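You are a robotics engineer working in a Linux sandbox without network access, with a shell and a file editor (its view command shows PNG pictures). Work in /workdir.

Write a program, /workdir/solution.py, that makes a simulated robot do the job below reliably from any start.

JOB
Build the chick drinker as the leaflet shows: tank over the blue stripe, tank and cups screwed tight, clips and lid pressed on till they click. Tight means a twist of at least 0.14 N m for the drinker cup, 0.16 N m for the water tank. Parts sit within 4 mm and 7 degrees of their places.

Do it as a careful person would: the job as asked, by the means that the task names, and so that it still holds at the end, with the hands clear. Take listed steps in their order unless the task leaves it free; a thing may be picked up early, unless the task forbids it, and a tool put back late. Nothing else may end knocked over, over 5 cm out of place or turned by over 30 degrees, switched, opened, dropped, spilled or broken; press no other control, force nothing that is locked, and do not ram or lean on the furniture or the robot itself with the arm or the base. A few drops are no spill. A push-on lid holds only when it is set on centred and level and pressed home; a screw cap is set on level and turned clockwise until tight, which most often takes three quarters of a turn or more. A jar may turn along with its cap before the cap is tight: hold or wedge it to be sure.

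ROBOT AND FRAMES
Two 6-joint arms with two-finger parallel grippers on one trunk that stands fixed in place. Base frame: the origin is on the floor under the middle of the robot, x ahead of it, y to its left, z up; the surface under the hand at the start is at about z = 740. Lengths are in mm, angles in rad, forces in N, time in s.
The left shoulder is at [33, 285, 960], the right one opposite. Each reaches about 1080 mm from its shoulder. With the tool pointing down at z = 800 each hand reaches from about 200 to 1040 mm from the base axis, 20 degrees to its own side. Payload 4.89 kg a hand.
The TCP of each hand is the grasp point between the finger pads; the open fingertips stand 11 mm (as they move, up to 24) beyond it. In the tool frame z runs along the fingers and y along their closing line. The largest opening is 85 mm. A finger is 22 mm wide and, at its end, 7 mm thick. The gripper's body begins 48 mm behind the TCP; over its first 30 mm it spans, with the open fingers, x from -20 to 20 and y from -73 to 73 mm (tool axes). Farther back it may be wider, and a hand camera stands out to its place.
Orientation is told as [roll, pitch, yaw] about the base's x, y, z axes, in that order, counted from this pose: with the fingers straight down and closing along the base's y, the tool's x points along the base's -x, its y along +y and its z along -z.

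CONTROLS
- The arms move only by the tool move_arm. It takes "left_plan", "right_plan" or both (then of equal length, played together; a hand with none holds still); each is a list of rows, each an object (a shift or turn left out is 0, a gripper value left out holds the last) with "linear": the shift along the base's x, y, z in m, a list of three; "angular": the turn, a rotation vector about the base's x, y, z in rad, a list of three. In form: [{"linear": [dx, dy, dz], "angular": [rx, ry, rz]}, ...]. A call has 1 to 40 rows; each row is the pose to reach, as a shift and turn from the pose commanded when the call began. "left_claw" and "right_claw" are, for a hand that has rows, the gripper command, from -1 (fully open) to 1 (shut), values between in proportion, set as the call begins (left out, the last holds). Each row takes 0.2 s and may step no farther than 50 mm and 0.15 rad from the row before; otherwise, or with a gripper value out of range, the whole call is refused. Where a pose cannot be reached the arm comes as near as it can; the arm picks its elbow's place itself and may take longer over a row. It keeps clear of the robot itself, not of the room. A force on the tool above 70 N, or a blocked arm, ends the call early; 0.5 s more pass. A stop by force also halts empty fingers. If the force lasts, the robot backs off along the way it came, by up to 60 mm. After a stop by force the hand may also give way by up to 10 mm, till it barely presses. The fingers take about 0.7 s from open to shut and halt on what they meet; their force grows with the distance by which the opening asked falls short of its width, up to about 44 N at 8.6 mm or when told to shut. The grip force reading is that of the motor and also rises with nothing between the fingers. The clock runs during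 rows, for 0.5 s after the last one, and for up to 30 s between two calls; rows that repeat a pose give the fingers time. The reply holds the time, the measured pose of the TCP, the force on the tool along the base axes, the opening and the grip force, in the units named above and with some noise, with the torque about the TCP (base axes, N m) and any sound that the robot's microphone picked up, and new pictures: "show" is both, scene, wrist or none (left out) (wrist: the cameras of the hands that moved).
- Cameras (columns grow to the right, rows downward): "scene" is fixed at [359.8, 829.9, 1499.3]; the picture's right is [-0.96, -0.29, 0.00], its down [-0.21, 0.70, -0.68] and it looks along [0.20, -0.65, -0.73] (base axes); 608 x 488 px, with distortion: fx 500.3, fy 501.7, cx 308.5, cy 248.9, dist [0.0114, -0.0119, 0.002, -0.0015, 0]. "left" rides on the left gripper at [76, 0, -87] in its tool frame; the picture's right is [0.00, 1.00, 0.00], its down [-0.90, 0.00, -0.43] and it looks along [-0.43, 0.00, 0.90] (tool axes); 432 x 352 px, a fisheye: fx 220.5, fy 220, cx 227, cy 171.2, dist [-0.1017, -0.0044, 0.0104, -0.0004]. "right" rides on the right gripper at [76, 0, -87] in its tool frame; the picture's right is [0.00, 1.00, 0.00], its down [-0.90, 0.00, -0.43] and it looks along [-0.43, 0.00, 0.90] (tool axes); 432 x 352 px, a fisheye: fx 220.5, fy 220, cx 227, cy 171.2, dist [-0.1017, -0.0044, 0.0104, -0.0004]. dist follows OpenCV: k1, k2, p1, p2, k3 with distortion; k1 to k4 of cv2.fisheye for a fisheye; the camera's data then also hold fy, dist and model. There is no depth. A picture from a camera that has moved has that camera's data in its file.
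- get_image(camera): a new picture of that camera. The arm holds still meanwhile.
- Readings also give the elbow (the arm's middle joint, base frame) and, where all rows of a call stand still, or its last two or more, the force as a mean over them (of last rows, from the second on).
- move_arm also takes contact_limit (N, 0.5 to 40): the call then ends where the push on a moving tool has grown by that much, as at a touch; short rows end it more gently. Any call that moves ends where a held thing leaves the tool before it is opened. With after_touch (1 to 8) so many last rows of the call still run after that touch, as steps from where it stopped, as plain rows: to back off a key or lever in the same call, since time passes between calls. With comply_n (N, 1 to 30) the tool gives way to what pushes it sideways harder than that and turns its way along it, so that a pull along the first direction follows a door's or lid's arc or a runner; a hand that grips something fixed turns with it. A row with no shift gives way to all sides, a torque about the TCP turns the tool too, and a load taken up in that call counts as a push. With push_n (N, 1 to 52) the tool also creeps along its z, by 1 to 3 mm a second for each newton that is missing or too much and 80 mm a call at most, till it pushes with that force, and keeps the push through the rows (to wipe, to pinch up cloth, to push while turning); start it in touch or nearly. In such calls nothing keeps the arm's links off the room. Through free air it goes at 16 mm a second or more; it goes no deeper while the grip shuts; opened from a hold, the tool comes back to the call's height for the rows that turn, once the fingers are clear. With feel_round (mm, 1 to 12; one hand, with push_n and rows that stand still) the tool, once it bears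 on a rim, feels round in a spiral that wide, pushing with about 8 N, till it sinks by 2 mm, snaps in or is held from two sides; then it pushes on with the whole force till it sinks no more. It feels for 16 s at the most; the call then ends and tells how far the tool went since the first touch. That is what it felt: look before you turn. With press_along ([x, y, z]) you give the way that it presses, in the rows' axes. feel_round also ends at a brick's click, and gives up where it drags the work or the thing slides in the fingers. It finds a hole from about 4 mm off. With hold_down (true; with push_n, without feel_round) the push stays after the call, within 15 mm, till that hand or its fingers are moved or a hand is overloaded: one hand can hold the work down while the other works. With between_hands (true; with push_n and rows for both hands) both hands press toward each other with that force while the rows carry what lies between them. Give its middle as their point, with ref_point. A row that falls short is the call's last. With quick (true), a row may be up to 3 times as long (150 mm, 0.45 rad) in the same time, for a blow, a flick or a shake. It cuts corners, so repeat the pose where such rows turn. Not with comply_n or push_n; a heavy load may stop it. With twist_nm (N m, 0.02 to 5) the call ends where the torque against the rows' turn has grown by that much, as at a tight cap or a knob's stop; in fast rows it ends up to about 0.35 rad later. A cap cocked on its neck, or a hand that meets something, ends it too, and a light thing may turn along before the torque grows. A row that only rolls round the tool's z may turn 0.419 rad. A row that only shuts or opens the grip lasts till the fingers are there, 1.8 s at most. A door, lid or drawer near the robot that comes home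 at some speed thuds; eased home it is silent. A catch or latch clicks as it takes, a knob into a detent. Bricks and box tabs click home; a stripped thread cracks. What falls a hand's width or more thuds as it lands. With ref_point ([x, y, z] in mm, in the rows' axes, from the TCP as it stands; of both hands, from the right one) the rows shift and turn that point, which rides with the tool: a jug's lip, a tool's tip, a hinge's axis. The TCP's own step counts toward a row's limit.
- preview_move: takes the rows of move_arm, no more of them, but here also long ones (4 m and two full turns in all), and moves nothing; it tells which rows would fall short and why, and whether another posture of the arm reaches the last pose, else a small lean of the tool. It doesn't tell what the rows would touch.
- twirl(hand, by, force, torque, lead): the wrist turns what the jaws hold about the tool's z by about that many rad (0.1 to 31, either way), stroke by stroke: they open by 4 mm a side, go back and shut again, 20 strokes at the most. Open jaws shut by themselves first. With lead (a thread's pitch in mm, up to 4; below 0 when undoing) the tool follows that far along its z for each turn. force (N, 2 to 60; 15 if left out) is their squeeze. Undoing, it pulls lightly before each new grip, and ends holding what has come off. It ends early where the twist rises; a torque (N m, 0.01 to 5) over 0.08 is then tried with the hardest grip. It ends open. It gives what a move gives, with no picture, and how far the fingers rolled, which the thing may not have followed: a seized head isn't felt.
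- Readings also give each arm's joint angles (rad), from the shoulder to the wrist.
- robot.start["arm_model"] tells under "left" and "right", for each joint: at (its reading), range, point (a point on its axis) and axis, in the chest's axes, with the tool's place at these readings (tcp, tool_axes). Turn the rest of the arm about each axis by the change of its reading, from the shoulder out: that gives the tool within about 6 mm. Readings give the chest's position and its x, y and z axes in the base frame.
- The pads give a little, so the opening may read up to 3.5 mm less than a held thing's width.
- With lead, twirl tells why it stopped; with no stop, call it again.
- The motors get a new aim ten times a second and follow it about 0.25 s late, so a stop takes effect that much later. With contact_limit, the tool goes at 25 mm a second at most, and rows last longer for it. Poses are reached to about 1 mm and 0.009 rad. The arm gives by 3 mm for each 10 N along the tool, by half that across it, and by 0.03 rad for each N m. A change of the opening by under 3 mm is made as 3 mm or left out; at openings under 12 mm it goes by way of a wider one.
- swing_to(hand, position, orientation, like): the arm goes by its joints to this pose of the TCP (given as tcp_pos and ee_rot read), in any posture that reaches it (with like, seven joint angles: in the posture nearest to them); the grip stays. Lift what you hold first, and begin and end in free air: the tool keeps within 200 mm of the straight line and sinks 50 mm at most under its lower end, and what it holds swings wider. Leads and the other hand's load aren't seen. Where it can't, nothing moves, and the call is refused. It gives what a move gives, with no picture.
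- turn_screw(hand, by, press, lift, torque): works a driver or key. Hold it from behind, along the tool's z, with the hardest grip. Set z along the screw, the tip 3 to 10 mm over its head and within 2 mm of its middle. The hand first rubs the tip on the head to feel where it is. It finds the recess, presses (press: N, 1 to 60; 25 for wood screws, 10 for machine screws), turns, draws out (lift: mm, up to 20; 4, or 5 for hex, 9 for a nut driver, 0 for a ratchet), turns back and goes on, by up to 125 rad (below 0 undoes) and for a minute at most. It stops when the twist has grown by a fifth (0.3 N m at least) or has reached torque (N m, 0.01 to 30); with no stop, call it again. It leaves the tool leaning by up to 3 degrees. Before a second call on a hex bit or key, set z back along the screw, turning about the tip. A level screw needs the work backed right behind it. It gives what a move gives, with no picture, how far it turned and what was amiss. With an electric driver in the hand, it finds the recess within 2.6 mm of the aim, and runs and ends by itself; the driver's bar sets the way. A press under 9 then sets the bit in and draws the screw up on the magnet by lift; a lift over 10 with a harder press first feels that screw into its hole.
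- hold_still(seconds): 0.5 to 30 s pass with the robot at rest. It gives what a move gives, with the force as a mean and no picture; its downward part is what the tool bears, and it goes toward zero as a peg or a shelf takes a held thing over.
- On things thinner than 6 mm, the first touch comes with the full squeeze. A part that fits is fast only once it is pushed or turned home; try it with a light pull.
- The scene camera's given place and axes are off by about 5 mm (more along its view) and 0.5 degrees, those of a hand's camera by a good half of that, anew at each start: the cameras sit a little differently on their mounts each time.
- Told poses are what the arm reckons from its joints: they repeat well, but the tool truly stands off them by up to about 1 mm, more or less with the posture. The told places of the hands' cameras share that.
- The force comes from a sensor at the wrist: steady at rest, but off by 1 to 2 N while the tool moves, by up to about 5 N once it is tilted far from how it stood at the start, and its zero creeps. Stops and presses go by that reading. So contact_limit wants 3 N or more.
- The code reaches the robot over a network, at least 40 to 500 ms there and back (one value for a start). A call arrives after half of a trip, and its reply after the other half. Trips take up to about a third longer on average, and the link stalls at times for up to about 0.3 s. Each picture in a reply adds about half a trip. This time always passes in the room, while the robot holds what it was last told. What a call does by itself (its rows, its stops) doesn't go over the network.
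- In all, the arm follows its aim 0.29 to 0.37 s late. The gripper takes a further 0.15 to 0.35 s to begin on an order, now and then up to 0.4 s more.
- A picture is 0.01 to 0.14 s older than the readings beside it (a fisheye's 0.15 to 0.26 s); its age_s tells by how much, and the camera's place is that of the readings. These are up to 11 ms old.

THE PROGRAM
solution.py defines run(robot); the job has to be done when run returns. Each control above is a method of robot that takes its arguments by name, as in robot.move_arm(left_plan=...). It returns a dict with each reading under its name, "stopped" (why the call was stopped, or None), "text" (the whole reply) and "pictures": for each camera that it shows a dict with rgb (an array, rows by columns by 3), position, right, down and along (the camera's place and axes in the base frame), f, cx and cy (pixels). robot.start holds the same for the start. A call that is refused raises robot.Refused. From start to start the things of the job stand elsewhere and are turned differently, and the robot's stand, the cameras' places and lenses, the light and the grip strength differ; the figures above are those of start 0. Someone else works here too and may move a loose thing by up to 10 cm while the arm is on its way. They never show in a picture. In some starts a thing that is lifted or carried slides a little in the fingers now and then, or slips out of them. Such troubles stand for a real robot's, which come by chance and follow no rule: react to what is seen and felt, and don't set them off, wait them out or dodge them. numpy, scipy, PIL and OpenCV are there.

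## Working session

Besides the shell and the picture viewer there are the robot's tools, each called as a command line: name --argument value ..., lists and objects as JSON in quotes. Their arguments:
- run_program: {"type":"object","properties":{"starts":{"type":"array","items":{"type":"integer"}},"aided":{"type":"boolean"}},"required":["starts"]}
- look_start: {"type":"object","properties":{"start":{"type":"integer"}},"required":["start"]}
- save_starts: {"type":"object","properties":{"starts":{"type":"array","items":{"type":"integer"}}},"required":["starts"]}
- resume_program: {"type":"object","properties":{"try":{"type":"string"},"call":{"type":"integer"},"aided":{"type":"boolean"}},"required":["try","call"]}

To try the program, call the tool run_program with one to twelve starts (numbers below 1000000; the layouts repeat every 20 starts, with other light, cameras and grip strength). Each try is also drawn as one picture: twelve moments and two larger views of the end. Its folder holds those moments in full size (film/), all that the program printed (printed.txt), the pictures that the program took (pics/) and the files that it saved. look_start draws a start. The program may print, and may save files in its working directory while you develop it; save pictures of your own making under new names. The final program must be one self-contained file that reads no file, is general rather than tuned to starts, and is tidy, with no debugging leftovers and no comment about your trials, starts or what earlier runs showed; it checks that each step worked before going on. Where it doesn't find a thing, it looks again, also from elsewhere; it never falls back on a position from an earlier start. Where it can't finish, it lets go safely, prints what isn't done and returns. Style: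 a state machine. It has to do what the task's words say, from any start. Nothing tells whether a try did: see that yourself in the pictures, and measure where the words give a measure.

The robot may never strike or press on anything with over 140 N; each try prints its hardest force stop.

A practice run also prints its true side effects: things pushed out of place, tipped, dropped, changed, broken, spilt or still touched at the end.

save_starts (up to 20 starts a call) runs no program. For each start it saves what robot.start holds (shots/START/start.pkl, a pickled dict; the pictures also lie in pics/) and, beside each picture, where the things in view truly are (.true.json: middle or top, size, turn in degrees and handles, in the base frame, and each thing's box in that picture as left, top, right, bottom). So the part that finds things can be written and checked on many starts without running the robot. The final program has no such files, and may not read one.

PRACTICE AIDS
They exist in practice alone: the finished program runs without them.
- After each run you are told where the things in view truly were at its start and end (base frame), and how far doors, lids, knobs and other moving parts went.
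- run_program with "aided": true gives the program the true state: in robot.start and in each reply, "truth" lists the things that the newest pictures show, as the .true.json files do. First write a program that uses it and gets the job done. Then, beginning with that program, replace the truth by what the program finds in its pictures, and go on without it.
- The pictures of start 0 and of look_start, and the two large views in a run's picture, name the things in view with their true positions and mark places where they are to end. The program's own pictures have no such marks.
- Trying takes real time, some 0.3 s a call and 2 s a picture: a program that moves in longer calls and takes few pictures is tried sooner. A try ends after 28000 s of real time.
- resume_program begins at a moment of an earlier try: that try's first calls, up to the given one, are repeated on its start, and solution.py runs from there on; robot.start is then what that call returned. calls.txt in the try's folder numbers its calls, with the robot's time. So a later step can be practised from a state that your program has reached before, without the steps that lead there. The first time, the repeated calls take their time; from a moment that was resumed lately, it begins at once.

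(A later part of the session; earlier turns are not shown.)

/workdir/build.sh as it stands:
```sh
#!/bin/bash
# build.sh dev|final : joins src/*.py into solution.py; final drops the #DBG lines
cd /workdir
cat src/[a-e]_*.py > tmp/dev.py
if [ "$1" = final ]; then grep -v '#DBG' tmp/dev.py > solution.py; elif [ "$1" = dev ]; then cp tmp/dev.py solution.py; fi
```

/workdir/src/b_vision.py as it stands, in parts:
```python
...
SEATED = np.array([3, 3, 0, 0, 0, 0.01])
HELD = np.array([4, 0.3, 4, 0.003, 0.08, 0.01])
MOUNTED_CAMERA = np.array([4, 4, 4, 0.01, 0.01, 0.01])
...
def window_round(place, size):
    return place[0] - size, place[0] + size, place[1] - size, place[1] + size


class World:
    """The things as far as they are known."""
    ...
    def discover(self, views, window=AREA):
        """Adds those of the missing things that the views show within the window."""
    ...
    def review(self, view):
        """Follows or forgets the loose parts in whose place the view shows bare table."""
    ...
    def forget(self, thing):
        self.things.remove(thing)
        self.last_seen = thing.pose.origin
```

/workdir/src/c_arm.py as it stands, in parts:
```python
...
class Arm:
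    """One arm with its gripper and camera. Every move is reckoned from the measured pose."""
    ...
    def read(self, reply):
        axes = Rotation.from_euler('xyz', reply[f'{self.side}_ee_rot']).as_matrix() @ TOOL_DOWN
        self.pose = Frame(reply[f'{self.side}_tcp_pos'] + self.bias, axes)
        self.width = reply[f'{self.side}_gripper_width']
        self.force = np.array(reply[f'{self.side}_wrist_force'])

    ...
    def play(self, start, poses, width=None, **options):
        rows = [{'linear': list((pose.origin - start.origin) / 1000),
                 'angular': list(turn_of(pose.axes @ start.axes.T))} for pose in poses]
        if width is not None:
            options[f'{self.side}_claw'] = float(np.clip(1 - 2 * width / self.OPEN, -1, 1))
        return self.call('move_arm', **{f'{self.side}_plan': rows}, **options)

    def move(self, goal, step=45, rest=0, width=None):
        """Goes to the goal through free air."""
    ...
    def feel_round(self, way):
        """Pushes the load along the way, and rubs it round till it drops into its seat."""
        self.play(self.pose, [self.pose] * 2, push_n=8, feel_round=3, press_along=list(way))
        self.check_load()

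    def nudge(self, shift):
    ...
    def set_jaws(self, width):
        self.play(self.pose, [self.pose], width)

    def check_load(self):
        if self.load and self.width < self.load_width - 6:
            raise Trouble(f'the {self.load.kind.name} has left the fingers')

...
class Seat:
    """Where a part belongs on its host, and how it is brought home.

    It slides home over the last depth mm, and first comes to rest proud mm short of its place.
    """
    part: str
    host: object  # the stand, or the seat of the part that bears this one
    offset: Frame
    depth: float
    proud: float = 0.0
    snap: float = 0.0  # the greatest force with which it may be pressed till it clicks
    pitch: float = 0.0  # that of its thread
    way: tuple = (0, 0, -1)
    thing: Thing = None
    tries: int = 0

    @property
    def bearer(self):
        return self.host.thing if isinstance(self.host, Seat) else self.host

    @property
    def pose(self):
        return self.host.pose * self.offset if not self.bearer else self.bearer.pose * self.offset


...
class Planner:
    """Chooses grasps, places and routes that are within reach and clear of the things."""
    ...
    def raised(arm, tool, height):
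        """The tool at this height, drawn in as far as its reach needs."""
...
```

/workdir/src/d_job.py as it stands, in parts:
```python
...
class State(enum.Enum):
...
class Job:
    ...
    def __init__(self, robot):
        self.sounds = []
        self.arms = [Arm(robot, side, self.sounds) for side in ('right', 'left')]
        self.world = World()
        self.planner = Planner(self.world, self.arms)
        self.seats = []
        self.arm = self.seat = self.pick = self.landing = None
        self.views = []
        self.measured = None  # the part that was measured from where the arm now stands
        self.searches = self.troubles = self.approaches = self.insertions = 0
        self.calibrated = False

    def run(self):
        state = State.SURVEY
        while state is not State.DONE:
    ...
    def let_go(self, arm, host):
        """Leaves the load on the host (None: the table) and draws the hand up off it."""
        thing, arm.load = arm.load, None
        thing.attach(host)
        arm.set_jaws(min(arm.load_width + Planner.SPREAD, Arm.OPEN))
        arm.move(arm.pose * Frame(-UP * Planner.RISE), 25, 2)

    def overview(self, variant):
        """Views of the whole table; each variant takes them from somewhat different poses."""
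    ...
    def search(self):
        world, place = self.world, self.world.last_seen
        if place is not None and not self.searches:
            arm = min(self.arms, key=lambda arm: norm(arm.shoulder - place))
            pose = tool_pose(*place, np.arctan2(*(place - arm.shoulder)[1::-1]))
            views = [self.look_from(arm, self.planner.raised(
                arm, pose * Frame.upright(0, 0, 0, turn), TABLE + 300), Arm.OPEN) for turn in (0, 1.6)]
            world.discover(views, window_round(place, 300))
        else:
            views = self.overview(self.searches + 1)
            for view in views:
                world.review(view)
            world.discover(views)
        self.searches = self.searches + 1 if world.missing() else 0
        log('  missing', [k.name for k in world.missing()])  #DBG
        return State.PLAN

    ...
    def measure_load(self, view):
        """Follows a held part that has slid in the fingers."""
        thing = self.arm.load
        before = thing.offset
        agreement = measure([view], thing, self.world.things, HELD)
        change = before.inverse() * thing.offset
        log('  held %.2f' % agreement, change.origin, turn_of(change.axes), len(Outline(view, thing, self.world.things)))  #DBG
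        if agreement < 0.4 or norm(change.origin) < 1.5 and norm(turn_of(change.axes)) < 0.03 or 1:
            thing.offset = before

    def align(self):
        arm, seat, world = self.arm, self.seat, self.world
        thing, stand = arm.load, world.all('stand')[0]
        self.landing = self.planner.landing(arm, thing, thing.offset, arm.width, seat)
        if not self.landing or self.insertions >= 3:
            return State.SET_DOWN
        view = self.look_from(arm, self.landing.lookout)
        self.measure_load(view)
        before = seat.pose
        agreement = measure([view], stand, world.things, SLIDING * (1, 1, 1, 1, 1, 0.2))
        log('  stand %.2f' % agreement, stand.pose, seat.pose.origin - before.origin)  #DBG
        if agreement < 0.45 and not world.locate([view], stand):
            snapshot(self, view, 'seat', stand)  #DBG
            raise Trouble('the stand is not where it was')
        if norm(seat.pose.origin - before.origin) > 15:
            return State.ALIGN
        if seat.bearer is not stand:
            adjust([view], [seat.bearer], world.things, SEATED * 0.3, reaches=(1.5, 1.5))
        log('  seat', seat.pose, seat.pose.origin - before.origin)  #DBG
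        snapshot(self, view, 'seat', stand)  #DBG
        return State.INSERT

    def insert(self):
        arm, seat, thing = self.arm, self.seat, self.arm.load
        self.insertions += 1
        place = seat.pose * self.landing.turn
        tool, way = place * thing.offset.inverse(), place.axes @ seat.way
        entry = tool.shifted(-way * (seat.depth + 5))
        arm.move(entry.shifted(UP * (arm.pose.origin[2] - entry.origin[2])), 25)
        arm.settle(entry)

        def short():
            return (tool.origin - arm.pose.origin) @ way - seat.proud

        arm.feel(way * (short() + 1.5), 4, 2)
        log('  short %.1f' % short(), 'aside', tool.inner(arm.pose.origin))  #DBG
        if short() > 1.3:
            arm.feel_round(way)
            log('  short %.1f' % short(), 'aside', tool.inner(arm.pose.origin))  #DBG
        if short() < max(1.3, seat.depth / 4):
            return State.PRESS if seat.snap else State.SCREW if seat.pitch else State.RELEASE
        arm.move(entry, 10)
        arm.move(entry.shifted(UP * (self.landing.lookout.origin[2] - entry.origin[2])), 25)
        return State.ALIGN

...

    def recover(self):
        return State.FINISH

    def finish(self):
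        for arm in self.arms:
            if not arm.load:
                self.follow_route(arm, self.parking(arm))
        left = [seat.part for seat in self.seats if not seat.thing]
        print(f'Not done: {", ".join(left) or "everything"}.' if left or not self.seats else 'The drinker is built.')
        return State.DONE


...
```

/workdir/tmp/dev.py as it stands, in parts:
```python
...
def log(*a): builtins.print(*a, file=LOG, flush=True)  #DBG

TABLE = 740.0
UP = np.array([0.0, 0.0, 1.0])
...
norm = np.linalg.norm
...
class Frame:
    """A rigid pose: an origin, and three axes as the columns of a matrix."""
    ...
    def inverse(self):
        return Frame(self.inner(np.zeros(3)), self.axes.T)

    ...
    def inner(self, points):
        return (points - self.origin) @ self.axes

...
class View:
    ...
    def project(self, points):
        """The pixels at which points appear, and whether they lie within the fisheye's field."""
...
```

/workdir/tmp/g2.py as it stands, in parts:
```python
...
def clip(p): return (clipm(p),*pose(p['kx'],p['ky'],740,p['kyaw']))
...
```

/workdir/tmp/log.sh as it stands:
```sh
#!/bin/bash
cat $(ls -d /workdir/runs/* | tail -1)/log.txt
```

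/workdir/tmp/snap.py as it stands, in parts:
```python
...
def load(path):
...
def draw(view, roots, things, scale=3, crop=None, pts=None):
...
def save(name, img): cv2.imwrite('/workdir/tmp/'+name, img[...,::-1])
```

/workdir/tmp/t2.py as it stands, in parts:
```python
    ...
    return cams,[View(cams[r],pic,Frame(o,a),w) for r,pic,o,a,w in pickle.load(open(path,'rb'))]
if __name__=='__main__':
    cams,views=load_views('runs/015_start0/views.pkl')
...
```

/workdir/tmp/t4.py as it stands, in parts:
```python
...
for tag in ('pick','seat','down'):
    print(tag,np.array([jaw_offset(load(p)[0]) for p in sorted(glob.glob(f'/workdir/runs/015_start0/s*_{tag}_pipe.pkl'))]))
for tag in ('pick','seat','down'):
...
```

```bash
cd /workdir && tmp/log.sh | grep -v "^      rate" | sed -n '/^GRASP/,$p' | cut -c1-300
```

```text
GRASP pipe
    #53 120s l <603.0 116.9 812.8 y-1.787 t0.002> w35.7 F [-0.2  0.2  0.1] T [-0.03 -0.03  0.02]  
    #54 121s l <603.0 116.9 812.8 y-1.787 t0.002> w35.7 F [-0.3  0.2  0.2] T [-0.03 -0.04  0.01]  
    #55 124s l <603.0 116.9 769.9 y-1.787 t0.006> w35.7 F [-0.5 -0.1  0.3] T [ 0.   -0.06  0.01] {'contact_limit': 8} 
    #56 125s l <603.1 116.9 770.0 y-1.787 t0.006> w22.0 F [-0.2 -0.1  0.3] T [ 0.   -0.04 -0.01]  
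    #57 126s l <602.8 116.7 838.2 y-1.787 t0.002> w22.0 F [-0.5  0.5 -2. ] T [-0.08 -0.06 -0.01]  
ALIGN pipe
    #58 128s l <603.0 116.7 888.6 y-1.787 t0.002> w22.0 F [-0.6  0.4 -2.1] T [-0.05 -0.09 -0.02]  
    #59 129s l <733.1 139.7 887.4 y-1.567 t0.004> w22.0 F [-0.3 -0.1 -1.7] T [ 0.01 -0.04  0.  ]  
    #60 picture [-0.98 -0.99 -0.63]
  held 0.76 [-0.01 -0.09 -0.35] [ 0.   -0.02 -0.  ] 90
  stand 0.81 <733.1 179.0 740.0 y-1.571 t0.000> [ 0.09 -0.29  0.  ]
  seat <733.1 179.0 796.0 y-1.571 t0.000> [ 0.09 -0.29  0.  ]
  truth stand<733.1 179.0 740.0 y-1.571 t0.000> off [-1.88 -1.    0.  ] yaw -90.0 tilt 0
  truth pipe<732.9 139.4 857.3 y-1.567 t0.004> off [-1.12 -1.65  0.32] yaw -90.0 tilt 1
INSERT pipe
    #61 131s l <733.4 178.6 888.2 y-1.569 t0.007> w22.0 F [-0.5  0.  -1.8] T [ 0.   -0.09  0.  ]  
    #62 132s l <733.0 178.2 853.1 y-1.569 t0.004> w22.0 F [-0.4 -0.2 -1.4] T [ 0.03 -0.07  0.02]  
    #63 133s l <732.7 179.5 852.5 y-1.569 t0.004> w22.0 F [-0.5  0.3 -1.4] T [-0.04 -0.07  0.01]  
    #64 135s l <732.8 179.4 848.1 y-1.571 t0.006> w22.0 F [-0.7 -0.5  1. ] T [0.32 0.   0.01] {'contact_limit': 4} stopped in row 5 (left hand): the force on the tool changed by as much as was asked; the commanded pose now lies on the row's line
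  short 22.0 aside [  0.5   -0.31 -22.02]
    #65 140s l <733.7 179.0 826.1 y-1.574 t0.004> w22.0 F [-0.8 -1.  -0.5] T [ 0.02 -0.1   0.03] {'push_n': 8, 'feel_round': 3, 'press_along': [np.float64(0.0), np.float64(0.0), np.float64(-0.9999999999999996)]} stopped in row 2 (left hand): it sank and bears again, or is held from two sides; the co
  short 0.0 aside [ 0.1   0.59 -0.02]
RELEASE pipe
    #66 141s l <733.7 179.0 826.1 y-1.574 t0.004> w36.5 F [-0.4  0.3 -0.2] T [-0.06 -0.06  0.02]  
    #67 143s l <733.1 178.7 894.2 y-1.574 t0.004> w36.5 F [-0.2  0.1 -0.7] T [ 0.   -0.03 -0.02]  
    #68 picture [-0.87 -0.51 -0.77]
  seated 0.77 colour 0.88 [-0.21  0.26  0.  ]
  truth pipe<733.4 179.2 796.0 y-1.573 t0.000> off [-1.62 -1.79 -0.  ] yaw -90.0 tilt 0
PLAN pipe
  pick left clip<502.9 416.3 740.0 y1.244 t0.000> Grip(width=45, tips=5, along=0.0, turn=0.0) <502.9 416.3 766.0 y-1.898 t0.000> score 35.1 spot None
APPROACH clip
    #69 146s l <503.0 416.8 893.1 y-1.897 t0.004> w59.2 F [ 0.3 -0.1  0.2] T [0.03 0.03 0.01]  
    #70 147s l <503.1 415.7 834.0 y-1.895 t0.007> w59.2 F [-0.2  0.1 -0.4] T [-0.01  0.    0.02]  
    #71 picture [-1.   -0.48 -0.7 ]
  truth clip<504.1 415.9 740.0 y1.242 t0.000> off [-1.89 -1.11  0.5 ] yaw 71.0 tilt 0
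PLAN clip
  pick left clip<504.1 415.9 740.0 y1.242 t0.000> Grip(width=45, tips=5, along=0.0, turn=0.0) <504.1 415.9 766.0 y-1.900 t0.000> score 36.6 spot None
GRASP clip
    #72 149s l <503.8 416.1 808.4 y-1.906 t0.006> w59.2 F [-0.4  0.  -0.2] T [-0.01 -0.06  0.02]  
    #73 150s l <504.8 416.3 808.6 y-1.895 t0.004> w59.2 F [-0.3 -0.1 -0.4] T [ 0.02 -0.03  0.01]  
    #74 153s l <503.6 415.9 765.7 y-1.895 t0.004> w59.2 F [-0.6 -0.1 -0.1] T [ 0.02 -0.07  0.02] {'contact_limit': 8} 
    #75 155s l <503.6 415.9 765.7 y-1.895 t0.004> w44.7 F [-0.4 -0.1  0. ] T [ 0.03 -0.06  0.02]  
    #76 156s l <504.4 416.2 834.0 y-1.896 t0.005> w44.7 F [-0.8  0.  -1.1] T [-0.01 -0.11  0.  ]  
ALIGN clip
    #77 158s l <504.1 416.1 891.9 y-1.896 t0.005> w44.7 F [-0.3  0.  -0.8] T [ 0.   -0.05 -0.01]  
    #78 160s l <733.2 218.4 891.4 y-1.578 t0.004> w44.7 F [-0.5  0.1 -0.7] T [-0.03 -0.08  0.  ]  
    #79 picture [-1.43 -0.21 -0.57]
  held 0.54 [-2.32 -0.14 -2.75] [-0.    0.01 -0.  ] 65
  stand 0.83 <733.1 179.8 740.0 y-1.571 t0.000> [0.05 0.84 0.  ]
  seat <733.2 259.8 804.0 y-1.571 t0.000> [0.05 0.84 0.  ]
  truth stand<733.1 179.8 740.0 y-1.571 t0.000> off [-1.88 -0.15  0.  ] yaw -90.0 tilt 0
  truth clip<732.7 218.6 865.8 y1.564 t0.004> off [-1.26 -1.33  0.33] yaw 89.0 tilt 0
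INSERT clip
    #80 162s l <733.1 259.6 891.9 y-1.569 t0.007> w44.7 F [-0.2 -0.3  0. ] T [ 0.03 -0.05 -0.01]  
    #81 163s l <733.3 260.6 849.6 y-1.569 t0.006> w44.7 F [-0.1  0.5  0.2] T [-0.07 -0.01  0.01]  
    #82 164s l <733.6 259.8 849.5 y-1.569 t0.004> w44.7 F [0.  0.6 0. ] T [-0.11  0.    0.  ]  
    #83 166s l <733.8 259.6 843.5 y-1.569 t0.004> w44.7 F [-0.5  0.2  0.9] T [-0.03 -0.06  0.01] {'contact_limit': 4} stopped in row 6 (left hand): the force on the tool changed by as much as was asked; the commanded pose now lies on the row's line
  short 12.7 aside [ -0.23   0.62 -13.83]
    #84 172s l <732.9 259.1 830.9 y-1.576 t0.021> w44.7 F [-0.6  0.7  0.8] T [-0.04  0.    0.02] {'push_n': 8, 'feel_round': 3, 'press_along': [np.float64(0.0), np.float64(0.0), np.float64(-0.9999999999999996)]} stopped in row 2 (left hand): it sank and bears again, or is held from two sides; the co
  short 0.1 aside [-0.73 -0.28 -1.23]
PRESS clip
    #85 173s l <732.9 259.0 830.8 y-1.576 t0.022> w44.7 F [-1.1  0.6  4.1] T [-0.01 -0.02  0.02]  
    #86 174s l <733.0 259.0 830.8 y-1.576 t0.022> w44.7 F [-1.8  0.8  6.1] T [-0.01  0.03  0.03]  
    #87 175s l <733.0 259.0 830.7 y-1.576 t0.022> w44.7 F [-2.8  1.1 10.5] T [-0.04  0.09  0.03]  
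    #88 176s l <733.0 259.0 830.6 y-1.576 t0.022> w44.7 F [-3.6  1.1 12.5] T [-0.01  0.07  0.04]  
    #89 177s l <733.0 259.0 830.5 y-1.576 t0.022> w44.7 F [-4.2  1.1 14.6] T [0.   0.09 0.03]  
    #90 178s l <732.6 259.6 829.8 y-1.576 t0.017> w44.7 F [-4.5  2.1 17.6] T [0.07 0.25 0.02]   heard: snap
RELEASE clip
    #91 181s l <732.6 259.6 829.8 y-1.576 t0.013> w58.9 F [-0.3  0.3  0.1] T [-0.03 -0.04  0.02]  
    #92 182s l <731.8 259.4 890.0 y-1.576 t0.019> w58.9 F [-0.3  0.4 -0.8] T [-0.05 -0.05  0.  ]  
    #93 picture [-0.82 -0.71 -0.64]
  seated 0.54 colour 0.00 [-0.74 -0.23  0.  ]
  truth clip<733.4 259.1 804.0 y1.569 t0.000> off [-1.61 -0.89 -0.5 ] yaw 89.0 tilt 0
PLAN clip
  pick left clip<564.2 538.2 740.0 y1.835 t0.000> Grip(width=45, tips=5, along=0.0, turn=0.0) <564.2 538.2 766.0 y-1.307 t0.000> score 27.4 spot None
APPROACH clip
    #94 185s l <564.0 538.4 889.9 y-1.305 t0.004> w58.9 F [-0.6 -0.1 -0.7] T [ 0.01 -0.06 -0.02]  
    #95 187s l <564.5 538.4 833.5 y-1.307 t0.003> w58.9 F [-0.2  0.3 -0.1] T [-0.05 -0.02  0.  ]  
    #96 picture [-0.96 -1.16 -0.38]
  truth clip<564.6 537.1 740.0 y1.790 t0.000> off [-1.4  -1.95  0.5 ] yaw -77.0 tilt 0
PLAN clip
  pick left clip<564.6 537.1 740.0 y1.790 t0.000> Grip(width=45, tips=5, along=0.0, turn=0.0) <564.6 537.1 766.0 y-1.351 t0.000> score 27.9 spot None
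GRASP clip
    #97 188s l <564.5 536.9 808.5 y-1.351 t0.005> w58.9 F [-0.5 -0.1  0.1] T [ 0.01 -0.06  0.01]  
    #98 190s l <564.6 537.0 807.6 y-1.351 t0.007> w58.9 F [-0.4  0.  -0.5] T [ 0.   -0.05  0.02]  
    #99 192s l <565.1 537.3 766.2 y-1.351 t0.006> w58.9 F [-0.3  0.3 -0.1] T [-0.04 -0.03  0.03] {'contact_limit': 8} 
    #100 194s l <565.0 537.2 766.3 y-1.351 t0.007> w44.7 F [-0.2  0.2  0. ] T [-0.02 -0.01  0.02]  
    #101 196s l <564.2 537.0 834.0 y-1.351 t0.006> w44.7 F [-0.2  0.  -0.8] T [ 0.   -0.03 -0.01]  
ALIGN clip
    #102 197s l <564.3 536.9 892.1 y-1.351 t0.004> w44.7 F [-0.3  0.3 -0.2] T [-0.04 -0.04 -0.01]  
    #103 200s l <733.2 59.1 892.4 y-1.569 t0.004> w44.7 F [-0.8  0.7 -0.5] T [-0.11 -0.09  0.  ]  
    #104 picture [-1.02 -0.35 -0.5 ]
  held 0.56 [-2.99 -0.05 -0.24] [0.   0.21 0.  ] 63
  stand 0.69 <733.1 180.2 740.0 y-1.572 t0.000> [-0.12  0.33  0.  ]
  seat <733.0 100.2 804.0 y-1.572 t0.000> [-0.12  0.33  0.  ]
  truth stand<733.1 180.2 740.0 y-1.572 t0.000> off [-1.91  0.18  0.  ] yaw -90.0 tilt 0
  truth clip<733.3 60.0 866.0 y1.573 t0.004> off [-1.75 -1.01 -0.52] yaw -90.0 tilt 0
INSERT clip
    #105 202s l <733.1 100.4 892.1 y-1.580 t0.005> w44.7 F [-0.4  0.2 -0.3] T [-0.03 -0.07  0.01]  
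    #106 203s l <732.9 100.8 850.6 y-1.571 t0.005> w44.7 F [-0.4  0.3  0.3] T [-0.04 -0.04  0.02]  
    #107 204s l <733.2 99.7 850.8 y-1.569 t0.003> w44.7 F [-0.5  0.3  0.1] T [-0.05 -0.05  0.01]  
    #108 208s l <733.4 99.5 831.3 y-1.571 t0.003> w44.7 F [-0.5  0.7  1.1] T [-0.08 -0.04  0.01] {'contact_limit': 4} stopped in row 11 (left hand): the force on the tool changed by as much as was asked; the commanded pose now lies on the row's lin
  short -0.1 aside [-0.68  0.42 -0.98]
PRESS clip
    #109 209s l <733.5 99.5 831.2 y-1.569 t0.003> w44.7 F [-1.   0.8  4.3] T [-0.07 -0.02  0.02]  
    #110 210s l <733.6 99.7 831.2 y-1.571 t0.004> w44.7 F [-0.9 -0.6  6. ] T [-0.11 -0.04  0.01]  
    #111 211s l <733.9 99.6 831.2 y-1.571 t0.002> w44.7 F [-1.6  1.3  8.3] T [-0.07 -0.01  0.02]  
    #112 212s l <733.9 99.7 831.1 y-1.571 t0.004> w44.7 F [-0.1  0.4 11.4] T [-0.12 -0.01  0.02]  
    #113 214s l <733.9 99.5 831.0 y-1.571 t0.003> w44.7 F [-1.6  2.4 13.7] T [-0.05  0.   -0.01]  
    #114 215s l <733.6 99.6 830.2 y-1.571 t0.003> w44.7 F [-2.3  0.9 15.9] T [-0.06  0.07  0.01]   heard: snap
RELEASE clip
    #115 217s l <733.6 99.6 830.2 y-1.571 t0.003> w58.9 F [-0.3  0.5  0.2] T [-0.06 -0.02  0.02]  
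    #116 218s l <733.3 99.7 889.7 y-1.571 t0.006> w58.9 F [-0.1  0.3 -0.8] T [-0.04 -0.01 -0.01]  
    #117 picture [-1.46 -0.7  -0.6 ]
  seated 0.46 colour 0.00 [-0.62 -0.21  0.  ]
  truth clip<733.2 99.6 804.0 y1.571 t0.000> off [-1.82 -0.44 -0.5 ] yaw -90.0 tilt 0
PLAN clip
  pick left plug<847.6 399.0 740.0 y-0.690 t0.000> Grip(width=24, tips=5, along=10, turn=0.0) <855.3 392.6 768.3 y-0.690 t0.000> score 41.0 spot None
APPROACH plug
    #118 221s l <855.3 393.3 889.9 y-0.693 t0.003> w37.7 F [-0.6 -0.2 -0.7] T [ 0.02 -0.1   0.01]  
    #119 223s l <855.2 391.8 836.7 y-0.688 t0.003> w37.7 F [-0.2  0.3  0.1] T [-0.03 -0.03  0.01]  
    #120 picture [-1.37 -0.66 -0.45]
  truth plug<848.0 399.4 740.0 y-0.686 t0.000> off [-1.97 -0.63  0.  ] yaw -40.0 tilt 0
PLAN plug
  pick left plug<848.0 399.4 740.0 y-0.686 t0.000> Grip(width=24, tips=5, along=10, turn=0.0) <855.8 393.0 768.3 y-0.686 t0.000> score 42.1 spot None
GRASP plug
    #121 224s l <855.5 393.0 810.4 y-0.686 t0.003> w37.7 F [-0.1  0.2  0. ] T [-0.04 -0.01  0.03]  
    #122 227s l <855.7 393.3 768.1 y-0.686 t0.003> w37.7 F [-0.8  0.1  0. ] T [-0.02 -0.1   0.02] {'contact_limit': 8} 
    #123 228s l <855.7 393.4 768.1 y-0.687 t0.006> w24.1 F [-1.   0.1  0.5] T [-0.01 -0.14  0.03]  
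    #124 230s l <855.9 393.2 836.6 y-0.686 t0.002> w24.1 F [-0.2  0.6 -0.7] T [-0.09 -0.02 -0.01]  
ALIGN plug
    #125 231s l <855.2 393.1 884.4 y-0.686 t0.000> w24.1 F [ 0.1  0.5 -0.8] T [-0.08  0.01 -0.02]  
    #126 235s l <732.8 -52.5 885.9 y-1.565 t0.008> w24.1 F [-0.2  0.9 -0.4] T [-0.14 -0.01  0.  ]  
    #127 picture [-0.79 -0.55 -0.56]
  held 0.78 [ 2.5  -0.01 -3.2 ] [-0.    0.01 -0.  ] 59
  stand 0.70 <733.1 180.1 740.0 y-1.570 t0.000> [ 0.41 -0.05  0.  ]
  seat <733.2 18.4 795.0 y-1.570 t0.000> [0.36 0.22 0.  ]
  truth stand<733.1 180.1 740.0 y-1.570 t0.000> off [-1.88  0.13  0.  ] yaw -90.0 tilt 0
  truth plug<733.4 -42.9 857.6 y-1.565 t0.008> off [-1.6   0.14 -0.42] yaw -90.0 tilt 1
INSERT plug
    #128 236s l <733.4 -12.3 885.5 y-1.576 t0.007> w24.1 F [-0.2 -0.1 -0.5] T [ 0.02 -0.03  0.01]  
    #129 238s l <733.6 -12.6 822.8 y-1.568 t0.000> w24.1 F [-0.6  0.4  0.1] T [-0.06 -0.06  0.02]  
    #130 239s l <733.6 -12.6 823.3 y-1.568 t0.000> w24.1 F [-0.5  0.2  0.1] T [-0.03 -0.06  0.01]  
    #131 242s l <733.3 8.6 823.6 y-1.568 t0.002> w24.1 F [ 0.  -1.1 -0.5] T [ 0.02 -0.05 -0.01] {'contact_limit': 4} stopped in row 12 (left hand): the force on the tool changed by as much as was asked; the commanded pose now lies on the row's lin
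  short 0.1 aside [-0.15  0.09 -0.54]
RELEASE plug
    #132 243s l <733.3 8.6 823.6 y-1.568 t0.000> w37.7 F [-0.1 -0.1 -0.2] T [ 0.01 -0.03  0.01]  
    #133 245s l <733.2 8.6 891.4 y-1.568 t0.000> w37.7 F [-0.3  0.2 -0.6] T [-0.03 -0.04  0.  ]  
    #134 picture [-1.19 -0.75 -1.  ]
  seated 0.83 colour 0.45 [-0.27 -0.32  0.  ]
  truth plug<732.9 18.7 795.0 y-1.569 t0.000> off [-2.11  0.66 -0.  ] yaw -90.0 tilt 3
PLAN plug
  pick left plug<491.5 535.4 740.0 y-2.730 t0.000> Grip(width=24, tips=5, along=10, turn=0.0) <482.3 531.4 768.3 y0.412 t0.000> score 39.4 spot None
APPROACH plug
    #135 249s l <481.6 532.0 891.3 y0.405 t0.006> w37.7 F [ 0.3 -0.1 -0.2] T [0.01 0.05 0.01]  
    #136 251s l <483.1 531.2 835.7 y0.413 t0.005> w37.7 F [ 0.1  0.  -0.1] T [0.   0.03 0.01]  
    #137 picture [-1.09 -0.76 -0.5 ]
  truth plug<491.4 535.0 740.0 y-2.722 t0.000> off [-1.57 -0.96  0.  ] yaw -156.0 tilt 0
PLAN plug
  pick left plug<491.4 535.0 740.0 y-2.722 t0.000> Grip(width=24, tips=5, along=10, turn=0.0) <482.3 531.0 768.3 y0.420 t0.000> score 40.9 spot None
GRASP plug
    #138 252s l <482.1 530.9 810.8 y0.422 t0.005> w37.7 F [0.  0.1 0.3] T [-0.01  0.01  0.02]  
    #139 254s l <482.5 530.9 810.0 y0.422 t0.005> w37.7 F [-0.1  0.2 -0.1] T [-0.03 -0.02  0.02]  
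    #140 256s l <481.8 530.9 768.5 y0.422 t0.005> w37.7 F [0.  0.1 0.1] T [-0.02  0.01  0.01] {'contact_limit': 8} 
    #141 258s l <481.8 530.9 768.5 y0.422 t0.005> w24.1 F [-0.2  0.1  0.3] T [-0.02 -0.03  0.01]  
    #142 259s l <482.0 531.0 836.5 y0.414 t0.002> w24.1 F [-0.5  0.3 -0.9] T [-0.05 -0.07 -0.03]  
ALIGN plug
    #143 260s l <482.2 531.0 885.6 y0.414 t0.002> w24.1 F [-0.2  0.6 -0.8] T [-0.09 -0.02 -0.02]  
    #144 264s l <733.6 333.5 885.2 y-1.566 t0.002> w24.1 F [-0.4  0.7 -0.1] T [-0.11 -0.04  0.01]  
    #145 picture [-1.26 -0.33 -0.82]
  held 0.76 [-1.03 -0.08 -1.7 ] [0. 0. 0.] 34
  stand 0.74 <733.1 179.4 740.0 y-1.573 t0.000> [ 0.55 -0.73  0.  ]
  seat <733.8 341.8 795.0 y1.568 t0.000> [ 0.71 -0.58  0.  ]
  truth stand<733.1 179.4 740.0 y-1.573 t0.000> off [-1.86 -0.6   0.  ] yaw -90.0 tilt 0
  truth plug<733.5 323.4 856.4 y1.576 t0.002> off [-1.48 -0.6  -0.58] yaw 90.0 tilt 0
INSERT plug
    #146 266s l <733.4 373.7 884.8 y-1.574 t0.009> w24.1 F [-0.1 -0.1 -0.1] T [ 0.   -0.02  0.02]  
    #147 267s l <733.5 373.4 823.4 y-1.576 t0.009> w24.1 F [ 0.2 -0.1 -0.4] T [0.02 0.04 0.02]  
    #148 268s l <734.6 373.8 823.5 y-1.576 t0.003> w24.1 F [ 0.2 -0.1 -0.1] T [-0.01  0.05  0.01]  
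    #149 272s l <733.8 351.8 823.3 y-1.576 t0.003> w24.1 F [ 0.   1.2 -0.5] T [-0.05  0.02  0.  ] {'contact_limit': 4} stopped in row 12 (left hand): the force on the tool changed by as much as was asked; the commanded pose now lies on the row's lin
  short -0.6 aside [-0.59  0.06  0.19]
RELEASE plug
    #150 273s l <733.8 351.8 823.3 y-1.576 t0.003> w37.7 F [ 0.1  0.5 -0.1] T [-0.08  0.02  0.  ]  
    #151 275s l <734.1 351.9 891.8 y-1.576 t0.003> w37.7 F [-0.4  0.5 -0.8] T [-0.06 -0.06 -0.01]  
    #152 picture [-1.07 -0.62 -0.75]
  seated 0.81 colour 0.75 [0.12 0.05 0.  ]
  truth plug<733.7 341.9 795.0 y1.568 t0.000> off [-2.3  -0.07 -0.  ] yaw 90.0 tilt 3
PLAN plug
  pick right cup<708.7 -173.1 740.0 y-0.000 t0.000> Grip(width=50, tips=20, along=0.0, turn=0.0) <708.7 -173.1 780.1 y0.785 t0.000> score 43.5 spot None
APPROACH cup
    #153 277s l <734.6 351.7 1059.6 y-1.576 t0.002> w37.7 F [ 0.1  0.2 -0.7] T [-0.04  0.02  0.  ]  
    #154 281s l <439.8 579.5 1060.3 y-0.002 t0.000> w37.7 F [ 0.2  0.4 -0.4] T [-0.06  0.04  0.  ]  
    #155 284s r <708.4 -172.9 1059.3 y0.789 t0.005> w64.4 F [ 0.5 -0.6  0. ] T [0.09 0.05 0.02]  
    #156 286s r <709.2 -173.0 848.6 y0.778 t0.008> w64.4 F [ 0.2 -0.2  0.5] T [ 0.    0.01 -0.01]  
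    #157 picture [-0.98  0.03 -0.19]
  truth cup<708.1 -173.1 740.0 y-0.000 t0.000> off [-1.87 -0.12  0.  ] yaw 72.0 tilt 0
PLAN cup
  pick right cup<708.1 -173.1 740.0 y-0.000 t0.000> Grip(width=50, tips=20, along=0.0, turn=0.0) <708.1 -173.1 780.1 y0.785 t0.000> score 43.6 spot None
GRASP cup
    #158 288s r <708.0 -173.7 821.9 y0.789 t0.005> w64.4 F [ 0.3  0.6 -0.3] T [-0.11  0.04  0.02]  
    #159 289s r <708.1 -173.7 822.0 y0.789 t0.005> w64.4 F [ 0.5  0.5 -0.1] T [-0.09  0.07  0.01]  
    #160 291s r <708.5 -172.6 780.0 y0.789 t0.005> w64.4 F [ 0.  -0.4 -0.6] T [0.07 0.   0.01] {'contact_limit': 8} 
    #161 294s r <708.6 -172.7 780.2 y0.789 t0.005> w50.5 F [0.4 0.9 0.6] T [-0.11  0.06 -0.01]  
    #162 295s r <707.8 -172.7 848.2 y0.782 t0.000> w50.5 F [-0.8 -0.2 -1.1] T [ 0.02 -0.11  0.  ]  
ALIGN cup
    #163 297s r <707.5 -172.9 950.8 y0.782 t0.000> w50.5 F [ 0.1  0.5 -0.2] T [-0.07  0.01  0.01]  
    #164 299s r <743.3 99.1 949.5 y1.306 t0.006> w50.5 F [ 1.   0.5 -0.1] T [-0.08  0.11 -0.01]  
    #165 300s r <744.2 99.1 920.3 y1.306 t0.002> w50.5 F [-0.1 -0.8 -0.4] T [ 0.1  -0.02  0.01]  
    #166 picture [-0.59  0.33  0.4 ]
  held 0.54 [ 1.18 -0.04 -0.43] [-0.   -0.02 -0.  ] 110
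  stand 0.63 <733.9 178.6 740.0 y-1.572 t0.000> [ 0.87 -0.79  0.  ]
  seat <733.7 58.6 818.0 y-1.574 t0.000> [ 0.73 -1.23  0.  ]
  truth stand<733.9 178.6 740.0 y-1.572 t0.000> off [-1.13 -1.38  0.  ] yaw -90.0 tilt 0
  truth cup<744.4 98.8 880.7 y1.306 t0.002> off [-0.61 -0.23  0.69] yaw 102.0 tilt 0
INSERT cup
    #167 302s r <733.3 58.8 920.6 y1.306 t0.000> w50.5 F [ 0.4  0.4 -0.5] T [-0.07  0.04 -0.02]  
    #168 303s r <734.1 59.1 870.7 y1.306 t0.000> w50.5 F [ 0.1 -0.3 -0.2] T [0.01 0.   0.02]  
    #169 305s r <733.9 59.1 869.6 y1.306 t0.002> w50.5 F [ 0.5 -0.9 -0.3] T [0.1  0.05 0.  ]  
    #170 306s r <734.2 59.5 863.2 y1.306 t0.000> w50.5 F [ 0.7 -0.5  0.3] T [ 0.1  -0.01  0.03] {'contact_limit': 4} stopped in row 5 (right hand): the force on the tool changed by as much as was asked; the commanded pose now lies on the row's lin
  short 0.6 aside [-0.36 -0.28 -4.99]
SCREW cup
    #171 386s r <734.4 58.4 861.0 y-1.077 t0.001> w73.7 F [ 0.3 -0.1 -0.4] T [0.   0.04 0.  ] {'by': 22, 'force': 20, 'torque': 0.28, 'lead': 1.5} the twist at the wrist rose to the torque asked for fingers rolled: 18.309 strokes: 8 stopped: the twist at the wrist rose to the torque asked for
  rolled 18.309
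RELEASE cup
    #172 388s r <734.4 58.4 861.0 y-1.077 t0.001> w64.7 F [ 0.   0.  -0.5] T [-0.01  0.02  0.  ]  
    #173 390s r <734.1 58.3 928.7 y-1.077 t0.001> w64.7 F [-0.2  0.2 -0.4] T [-0.05 -0.03 -0.01]  
    #174 picture [-0.77  0.39  0.18]
  seated 0.73 colour 0.93 [ 0.12 -0.3  -0.  ]
  truth cup<734.0 58.6 818.0 y1.306 t0.000> off [-1.01 -0.38 -0.  ] yaw 102.0 tilt 0
PLAN cup
  pick right cup<897.1 -166.4 740.0 y-0.000 t0.000> Grip(width=50, tips=20, along=0.0, turn=0.0) <897.1 -166.4 780.1 y-0.524 t0.000> score 40.4 spot None
APPROACH cup
    #175 392s r <896.5 -165.7 929.0 y-0.518 t0.000> w64.7 F [ 0.7  0.1 -0.7] T [-0.04  0.11  0.01]  
    #176 394s r <897.6 -166.4 847.6 y-0.527 t0.000> w64.7 F [ 0.6  0.1 -0.5] T [-0.04  0.08  0.01]  
    #177 picture [-0.81  0.3  -0.1 ]
  truth cup<895.4 -166.4 740.0 y-0.000 t0.000> off [-0.59 -0.45  0.  ] yaw 116.0 tilt 0
PLAN cup
  pick right cup<895.4 -166.4 740.0 y-0.000 t0.000> Grip(width=50, tips=20, along=0.0, turn=0.0) <895.4 -166.4 780.1 y-0.524 t0.000> score 41.7 spot None
GRASP cup
    #178 396s r <894.8 -166.1 822.3 y-0.527 t0.000> w64.7 F [1.  0.1 0.1] T [-0.01  0.15  0.03]  
    #179 397s r <896.2 -166.7 822.2 y-0.519 t0.000> w64.7 F [-0.3  0.1 -0.4] T [-0.03 -0.05  0.02]  
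    #180 399s r <895.3 -166.2 779.9 y-0.519 t0.000> w64.7 F [ 0.6 -0.1  0. ] T [-0.02  0.09  0.  ] {'contact_limit': 8} 
    #181 401s r <895.3 -166.2 780.0 y-0.519 t0.000> w0.0 F [ 0.4 -0.2 -0.3] T [-0.01  0.05  0.  ]  
    #182 403s r <895.3 -166.2 780.0 y-0.519 t0.000> w63.5 F [ 0.7  0.  -0.5] T [-0.03  0.1   0.01]  
TROUBLE the jaws did not shut on the cup
RECOVER cup
FINISH cup
    #183 405s r <864.1 -176.5 1059.4 y-0.519 t0.002> w63.5 F [ 0.8 -0.1 -0.9] T [-0.03  0.11  0.03]  
    #184 409s r <440.3 -578.7 1060.3 y-0.002 t0.000> w63.5 F [ 1.2  0.  -1.5] T [-0.02  0.18  0.  ]  
    #185 410s l <439.5 579.7 1060.3 y-0.002 t0.002> w37.7 F [ 0.2  0.4 -0.4] T [-0.07  0.04  0.  ]  
```

```bash
cd /workdir && cat > tmp/ov.py <<'EOF'
from snap import *
import glob
def tile(p, size=75, scale=4):
    view, things, held, d = load(p)
    name = p.split('_')[-1][:-4]
    t = held if held else things[d['index']]
    c = view.project(t.middle)[0].astype(int)
    x0=int(np.clip(c[0]-size//2,0,432-size)); y0=int(np.clip(c[1]-size//2,0,352-size))
    view.lens['rgb']=(255*(view.lens['rgb']/255)**0.65).astype(np.uint8)
    im = draw(view,[t],things,scale,(x0,y0,x0+size,y0+size)).copy()
    cv2.putText(im,p.split('/')[-1][:-4],(3,14),0,0.5,(255,255,0),1)
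    return im
if __name__=='__main__':
    size=int(sys.argv[1]); scale=int(sys.argv[2]); cols=int(sys.argv[3])
    ims=[tile(p,size,scale) for a in sys.argv[4:] for p in sorted(glob.glob('/workdir/runs/'+a))]
    while len(ims)%cols: ims.append(0*ims[0])
    save('c.png',np.vstack([np.hstack(ims[i:i+cols]) for i in range(0,len(ims),cols)]))
EOF
cd tmp && python ov.py 100 4 3 '016*/s*_clip.pkl' '016*/s*_plug.pkl'
```

```text
(no output)
```

View /workdir/tmp/c.png

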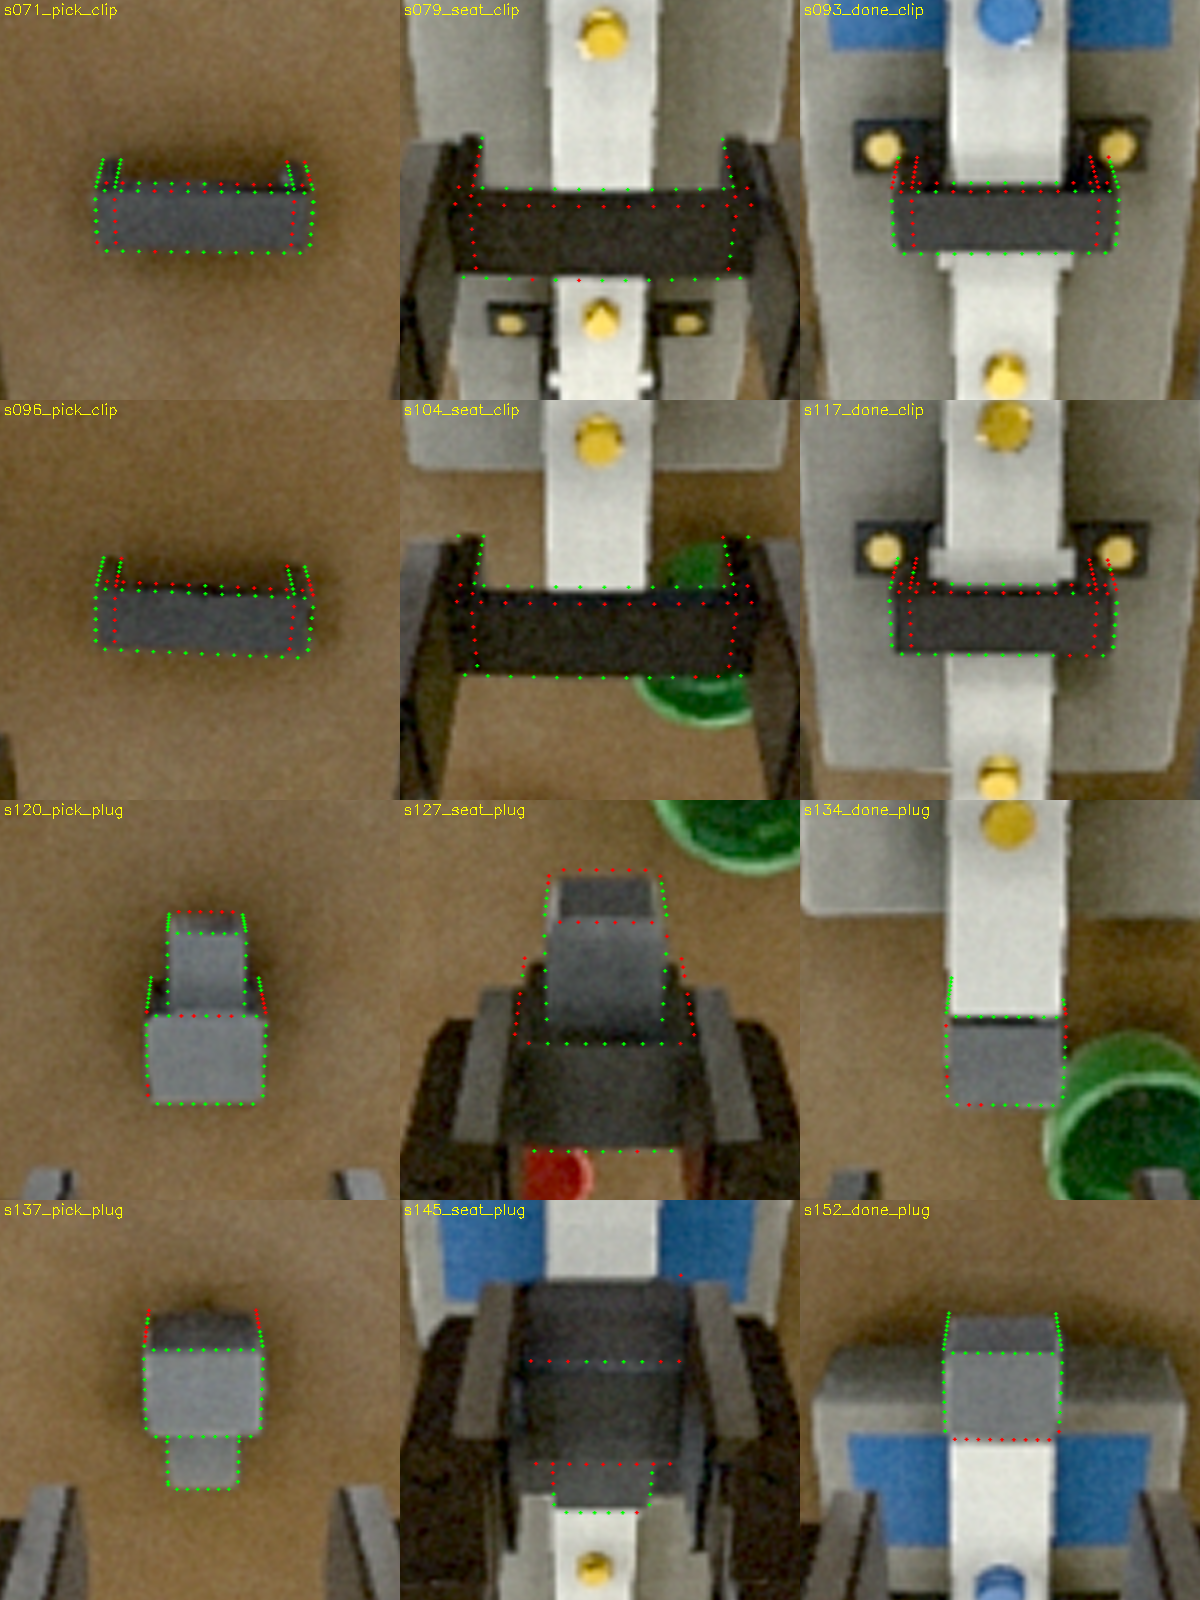

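```bash
cd /workdir && python - <<'EOF'
p='src/b_vision.py'; s=open(p).read()
s=s.replace("HELD = np.array([4, 0.3, 4, 0.003, 0.08, 0.01])","HELD = np.array([0, 0, 7, 0, 0, 0])")
open(p,'w').write(s)
p='src/c_arm.py'; s=open(p).read()
s=s.replace('''        """Pushes the load along the way, and rubs it round till it drops into its seat."""
        self.play(self.pose, [self.pose] * 2, push_n=8, feel_round=3, press_along=list(way))
        self.check_load()
''','''        """Pushes the load along the way and rubs it round; tells whether it found a hold."""
        reply = self.play(self.pose, [self.pose] * 2, push_n=8, feel_round=3, press_along=way.tolist())
        self.check_load()
        return bool(re.search('sank|snapped|two sides', reply['stopped'] or ''))
''')
s=s.replace('''    def check_load(self):
        if self.load and self.width < self.load_width - 6:
''','''    @property
    def dropped(self):
        return bool(self.load) and self.width < self.load_width - 6

    def check_load(self):
        if self.dropped:
''')
open(p,'w').write(s)
p='src/d_job.py'; s=open(p).read()
s=s.replace("""        arm.set_jaws(min(arm.load_width + Planner.SPREAD, Arm.OPEN))
        arm.move(arm.pose * Frame(-UP * Planner.RISE), 25, 2)
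""","""        if arm.width < arm.load_width + Planner.SPREAD:
            arm.set_jaws(arm.load_width + Planner.SPREAD)
        arm.move(arm.pose * Frame(-UP * Planner.RISE), 25, 2)
""")
s=s.replace("""            world.discover(views, window_round(place, 300))
        else:
            views = self.overview(self.searches + 1)
            for view in views:
                world.review(view)
            world.discover(views)
""","""            window = window_round(place, 300)
        else:
            views, window = self.overview(self.searches + 1), World.AREA
        for view in views:
            world.review(view)
        world.discover(views, window)
        pickle.dump([(v.camera is self.arms[0].camera, v.lens, v.tool.origin, v.tool.axes, v.width) for v in views], open('search%03d.pkl' % Arm.calls, 'wb'))  #DBG
        log('  truths', [(g['name'].split()[-1], g['centre'], g['yaw'], g['tilt']) for g in Arm.truth if g['tilt'] > 5])  #DBG
""")
a=s.index("        if agreement < 0.4 or norm(change.origin) < 1.5"); b=s.index("    def align")
s=s[:a]+"""        if agreement < 0.4 or norm(change.origin) < 1.5:
            thing.offset = before

"""+s[b:]
a=s.index("        if short() > 1.3:"); b=s.index("        arm.move(entry, 10)")
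s=s[:a]+"""        found = short() < 1.2
        if not found and arm.feel_round(way):
            found = short() < 3 + seat.depth / 5
            log('  short %.1f' % short(), 'aside', tool.inner(arm.pose.origin))  #DBG
            arm.move(Frame(thing.pose.origin, place.axes) * thing.offset.inverse())
        if found:
            return State.PRESS if seat.snap else State.SCREW if seat.pitch else State.RELEASE
"""+s[b:]
a=s.index("    def recover"); b=s.index("    def finish")
s=s[:a]+"""    def recover(self):
        arm, self.measured = self.arm, None
        if arm.dropped:
            log('  dropped', arm.load)  #DBG
            self.world.forget(arm.load)
            arm.load = None
        height = min(arm.pose.origin[2] + Planner.RISE, TABLE + 400)
        arm.move(self.planner.raised(arm, arm.pose, height), 20)
        return State.SET_DOWN if arm.load else State.PLAN

"""+s[b:]
s=s.replace("""        self.calibrated = False

    def run""","""        self.calibrated = False
        self.arm = self.arms[0]

    def run""").replace("self.arm = self.seat = self.pick","self.seat = self.pick")
open(p,'w').write(s)
EOF
./build.sh dev
```

```text
(no output)
```

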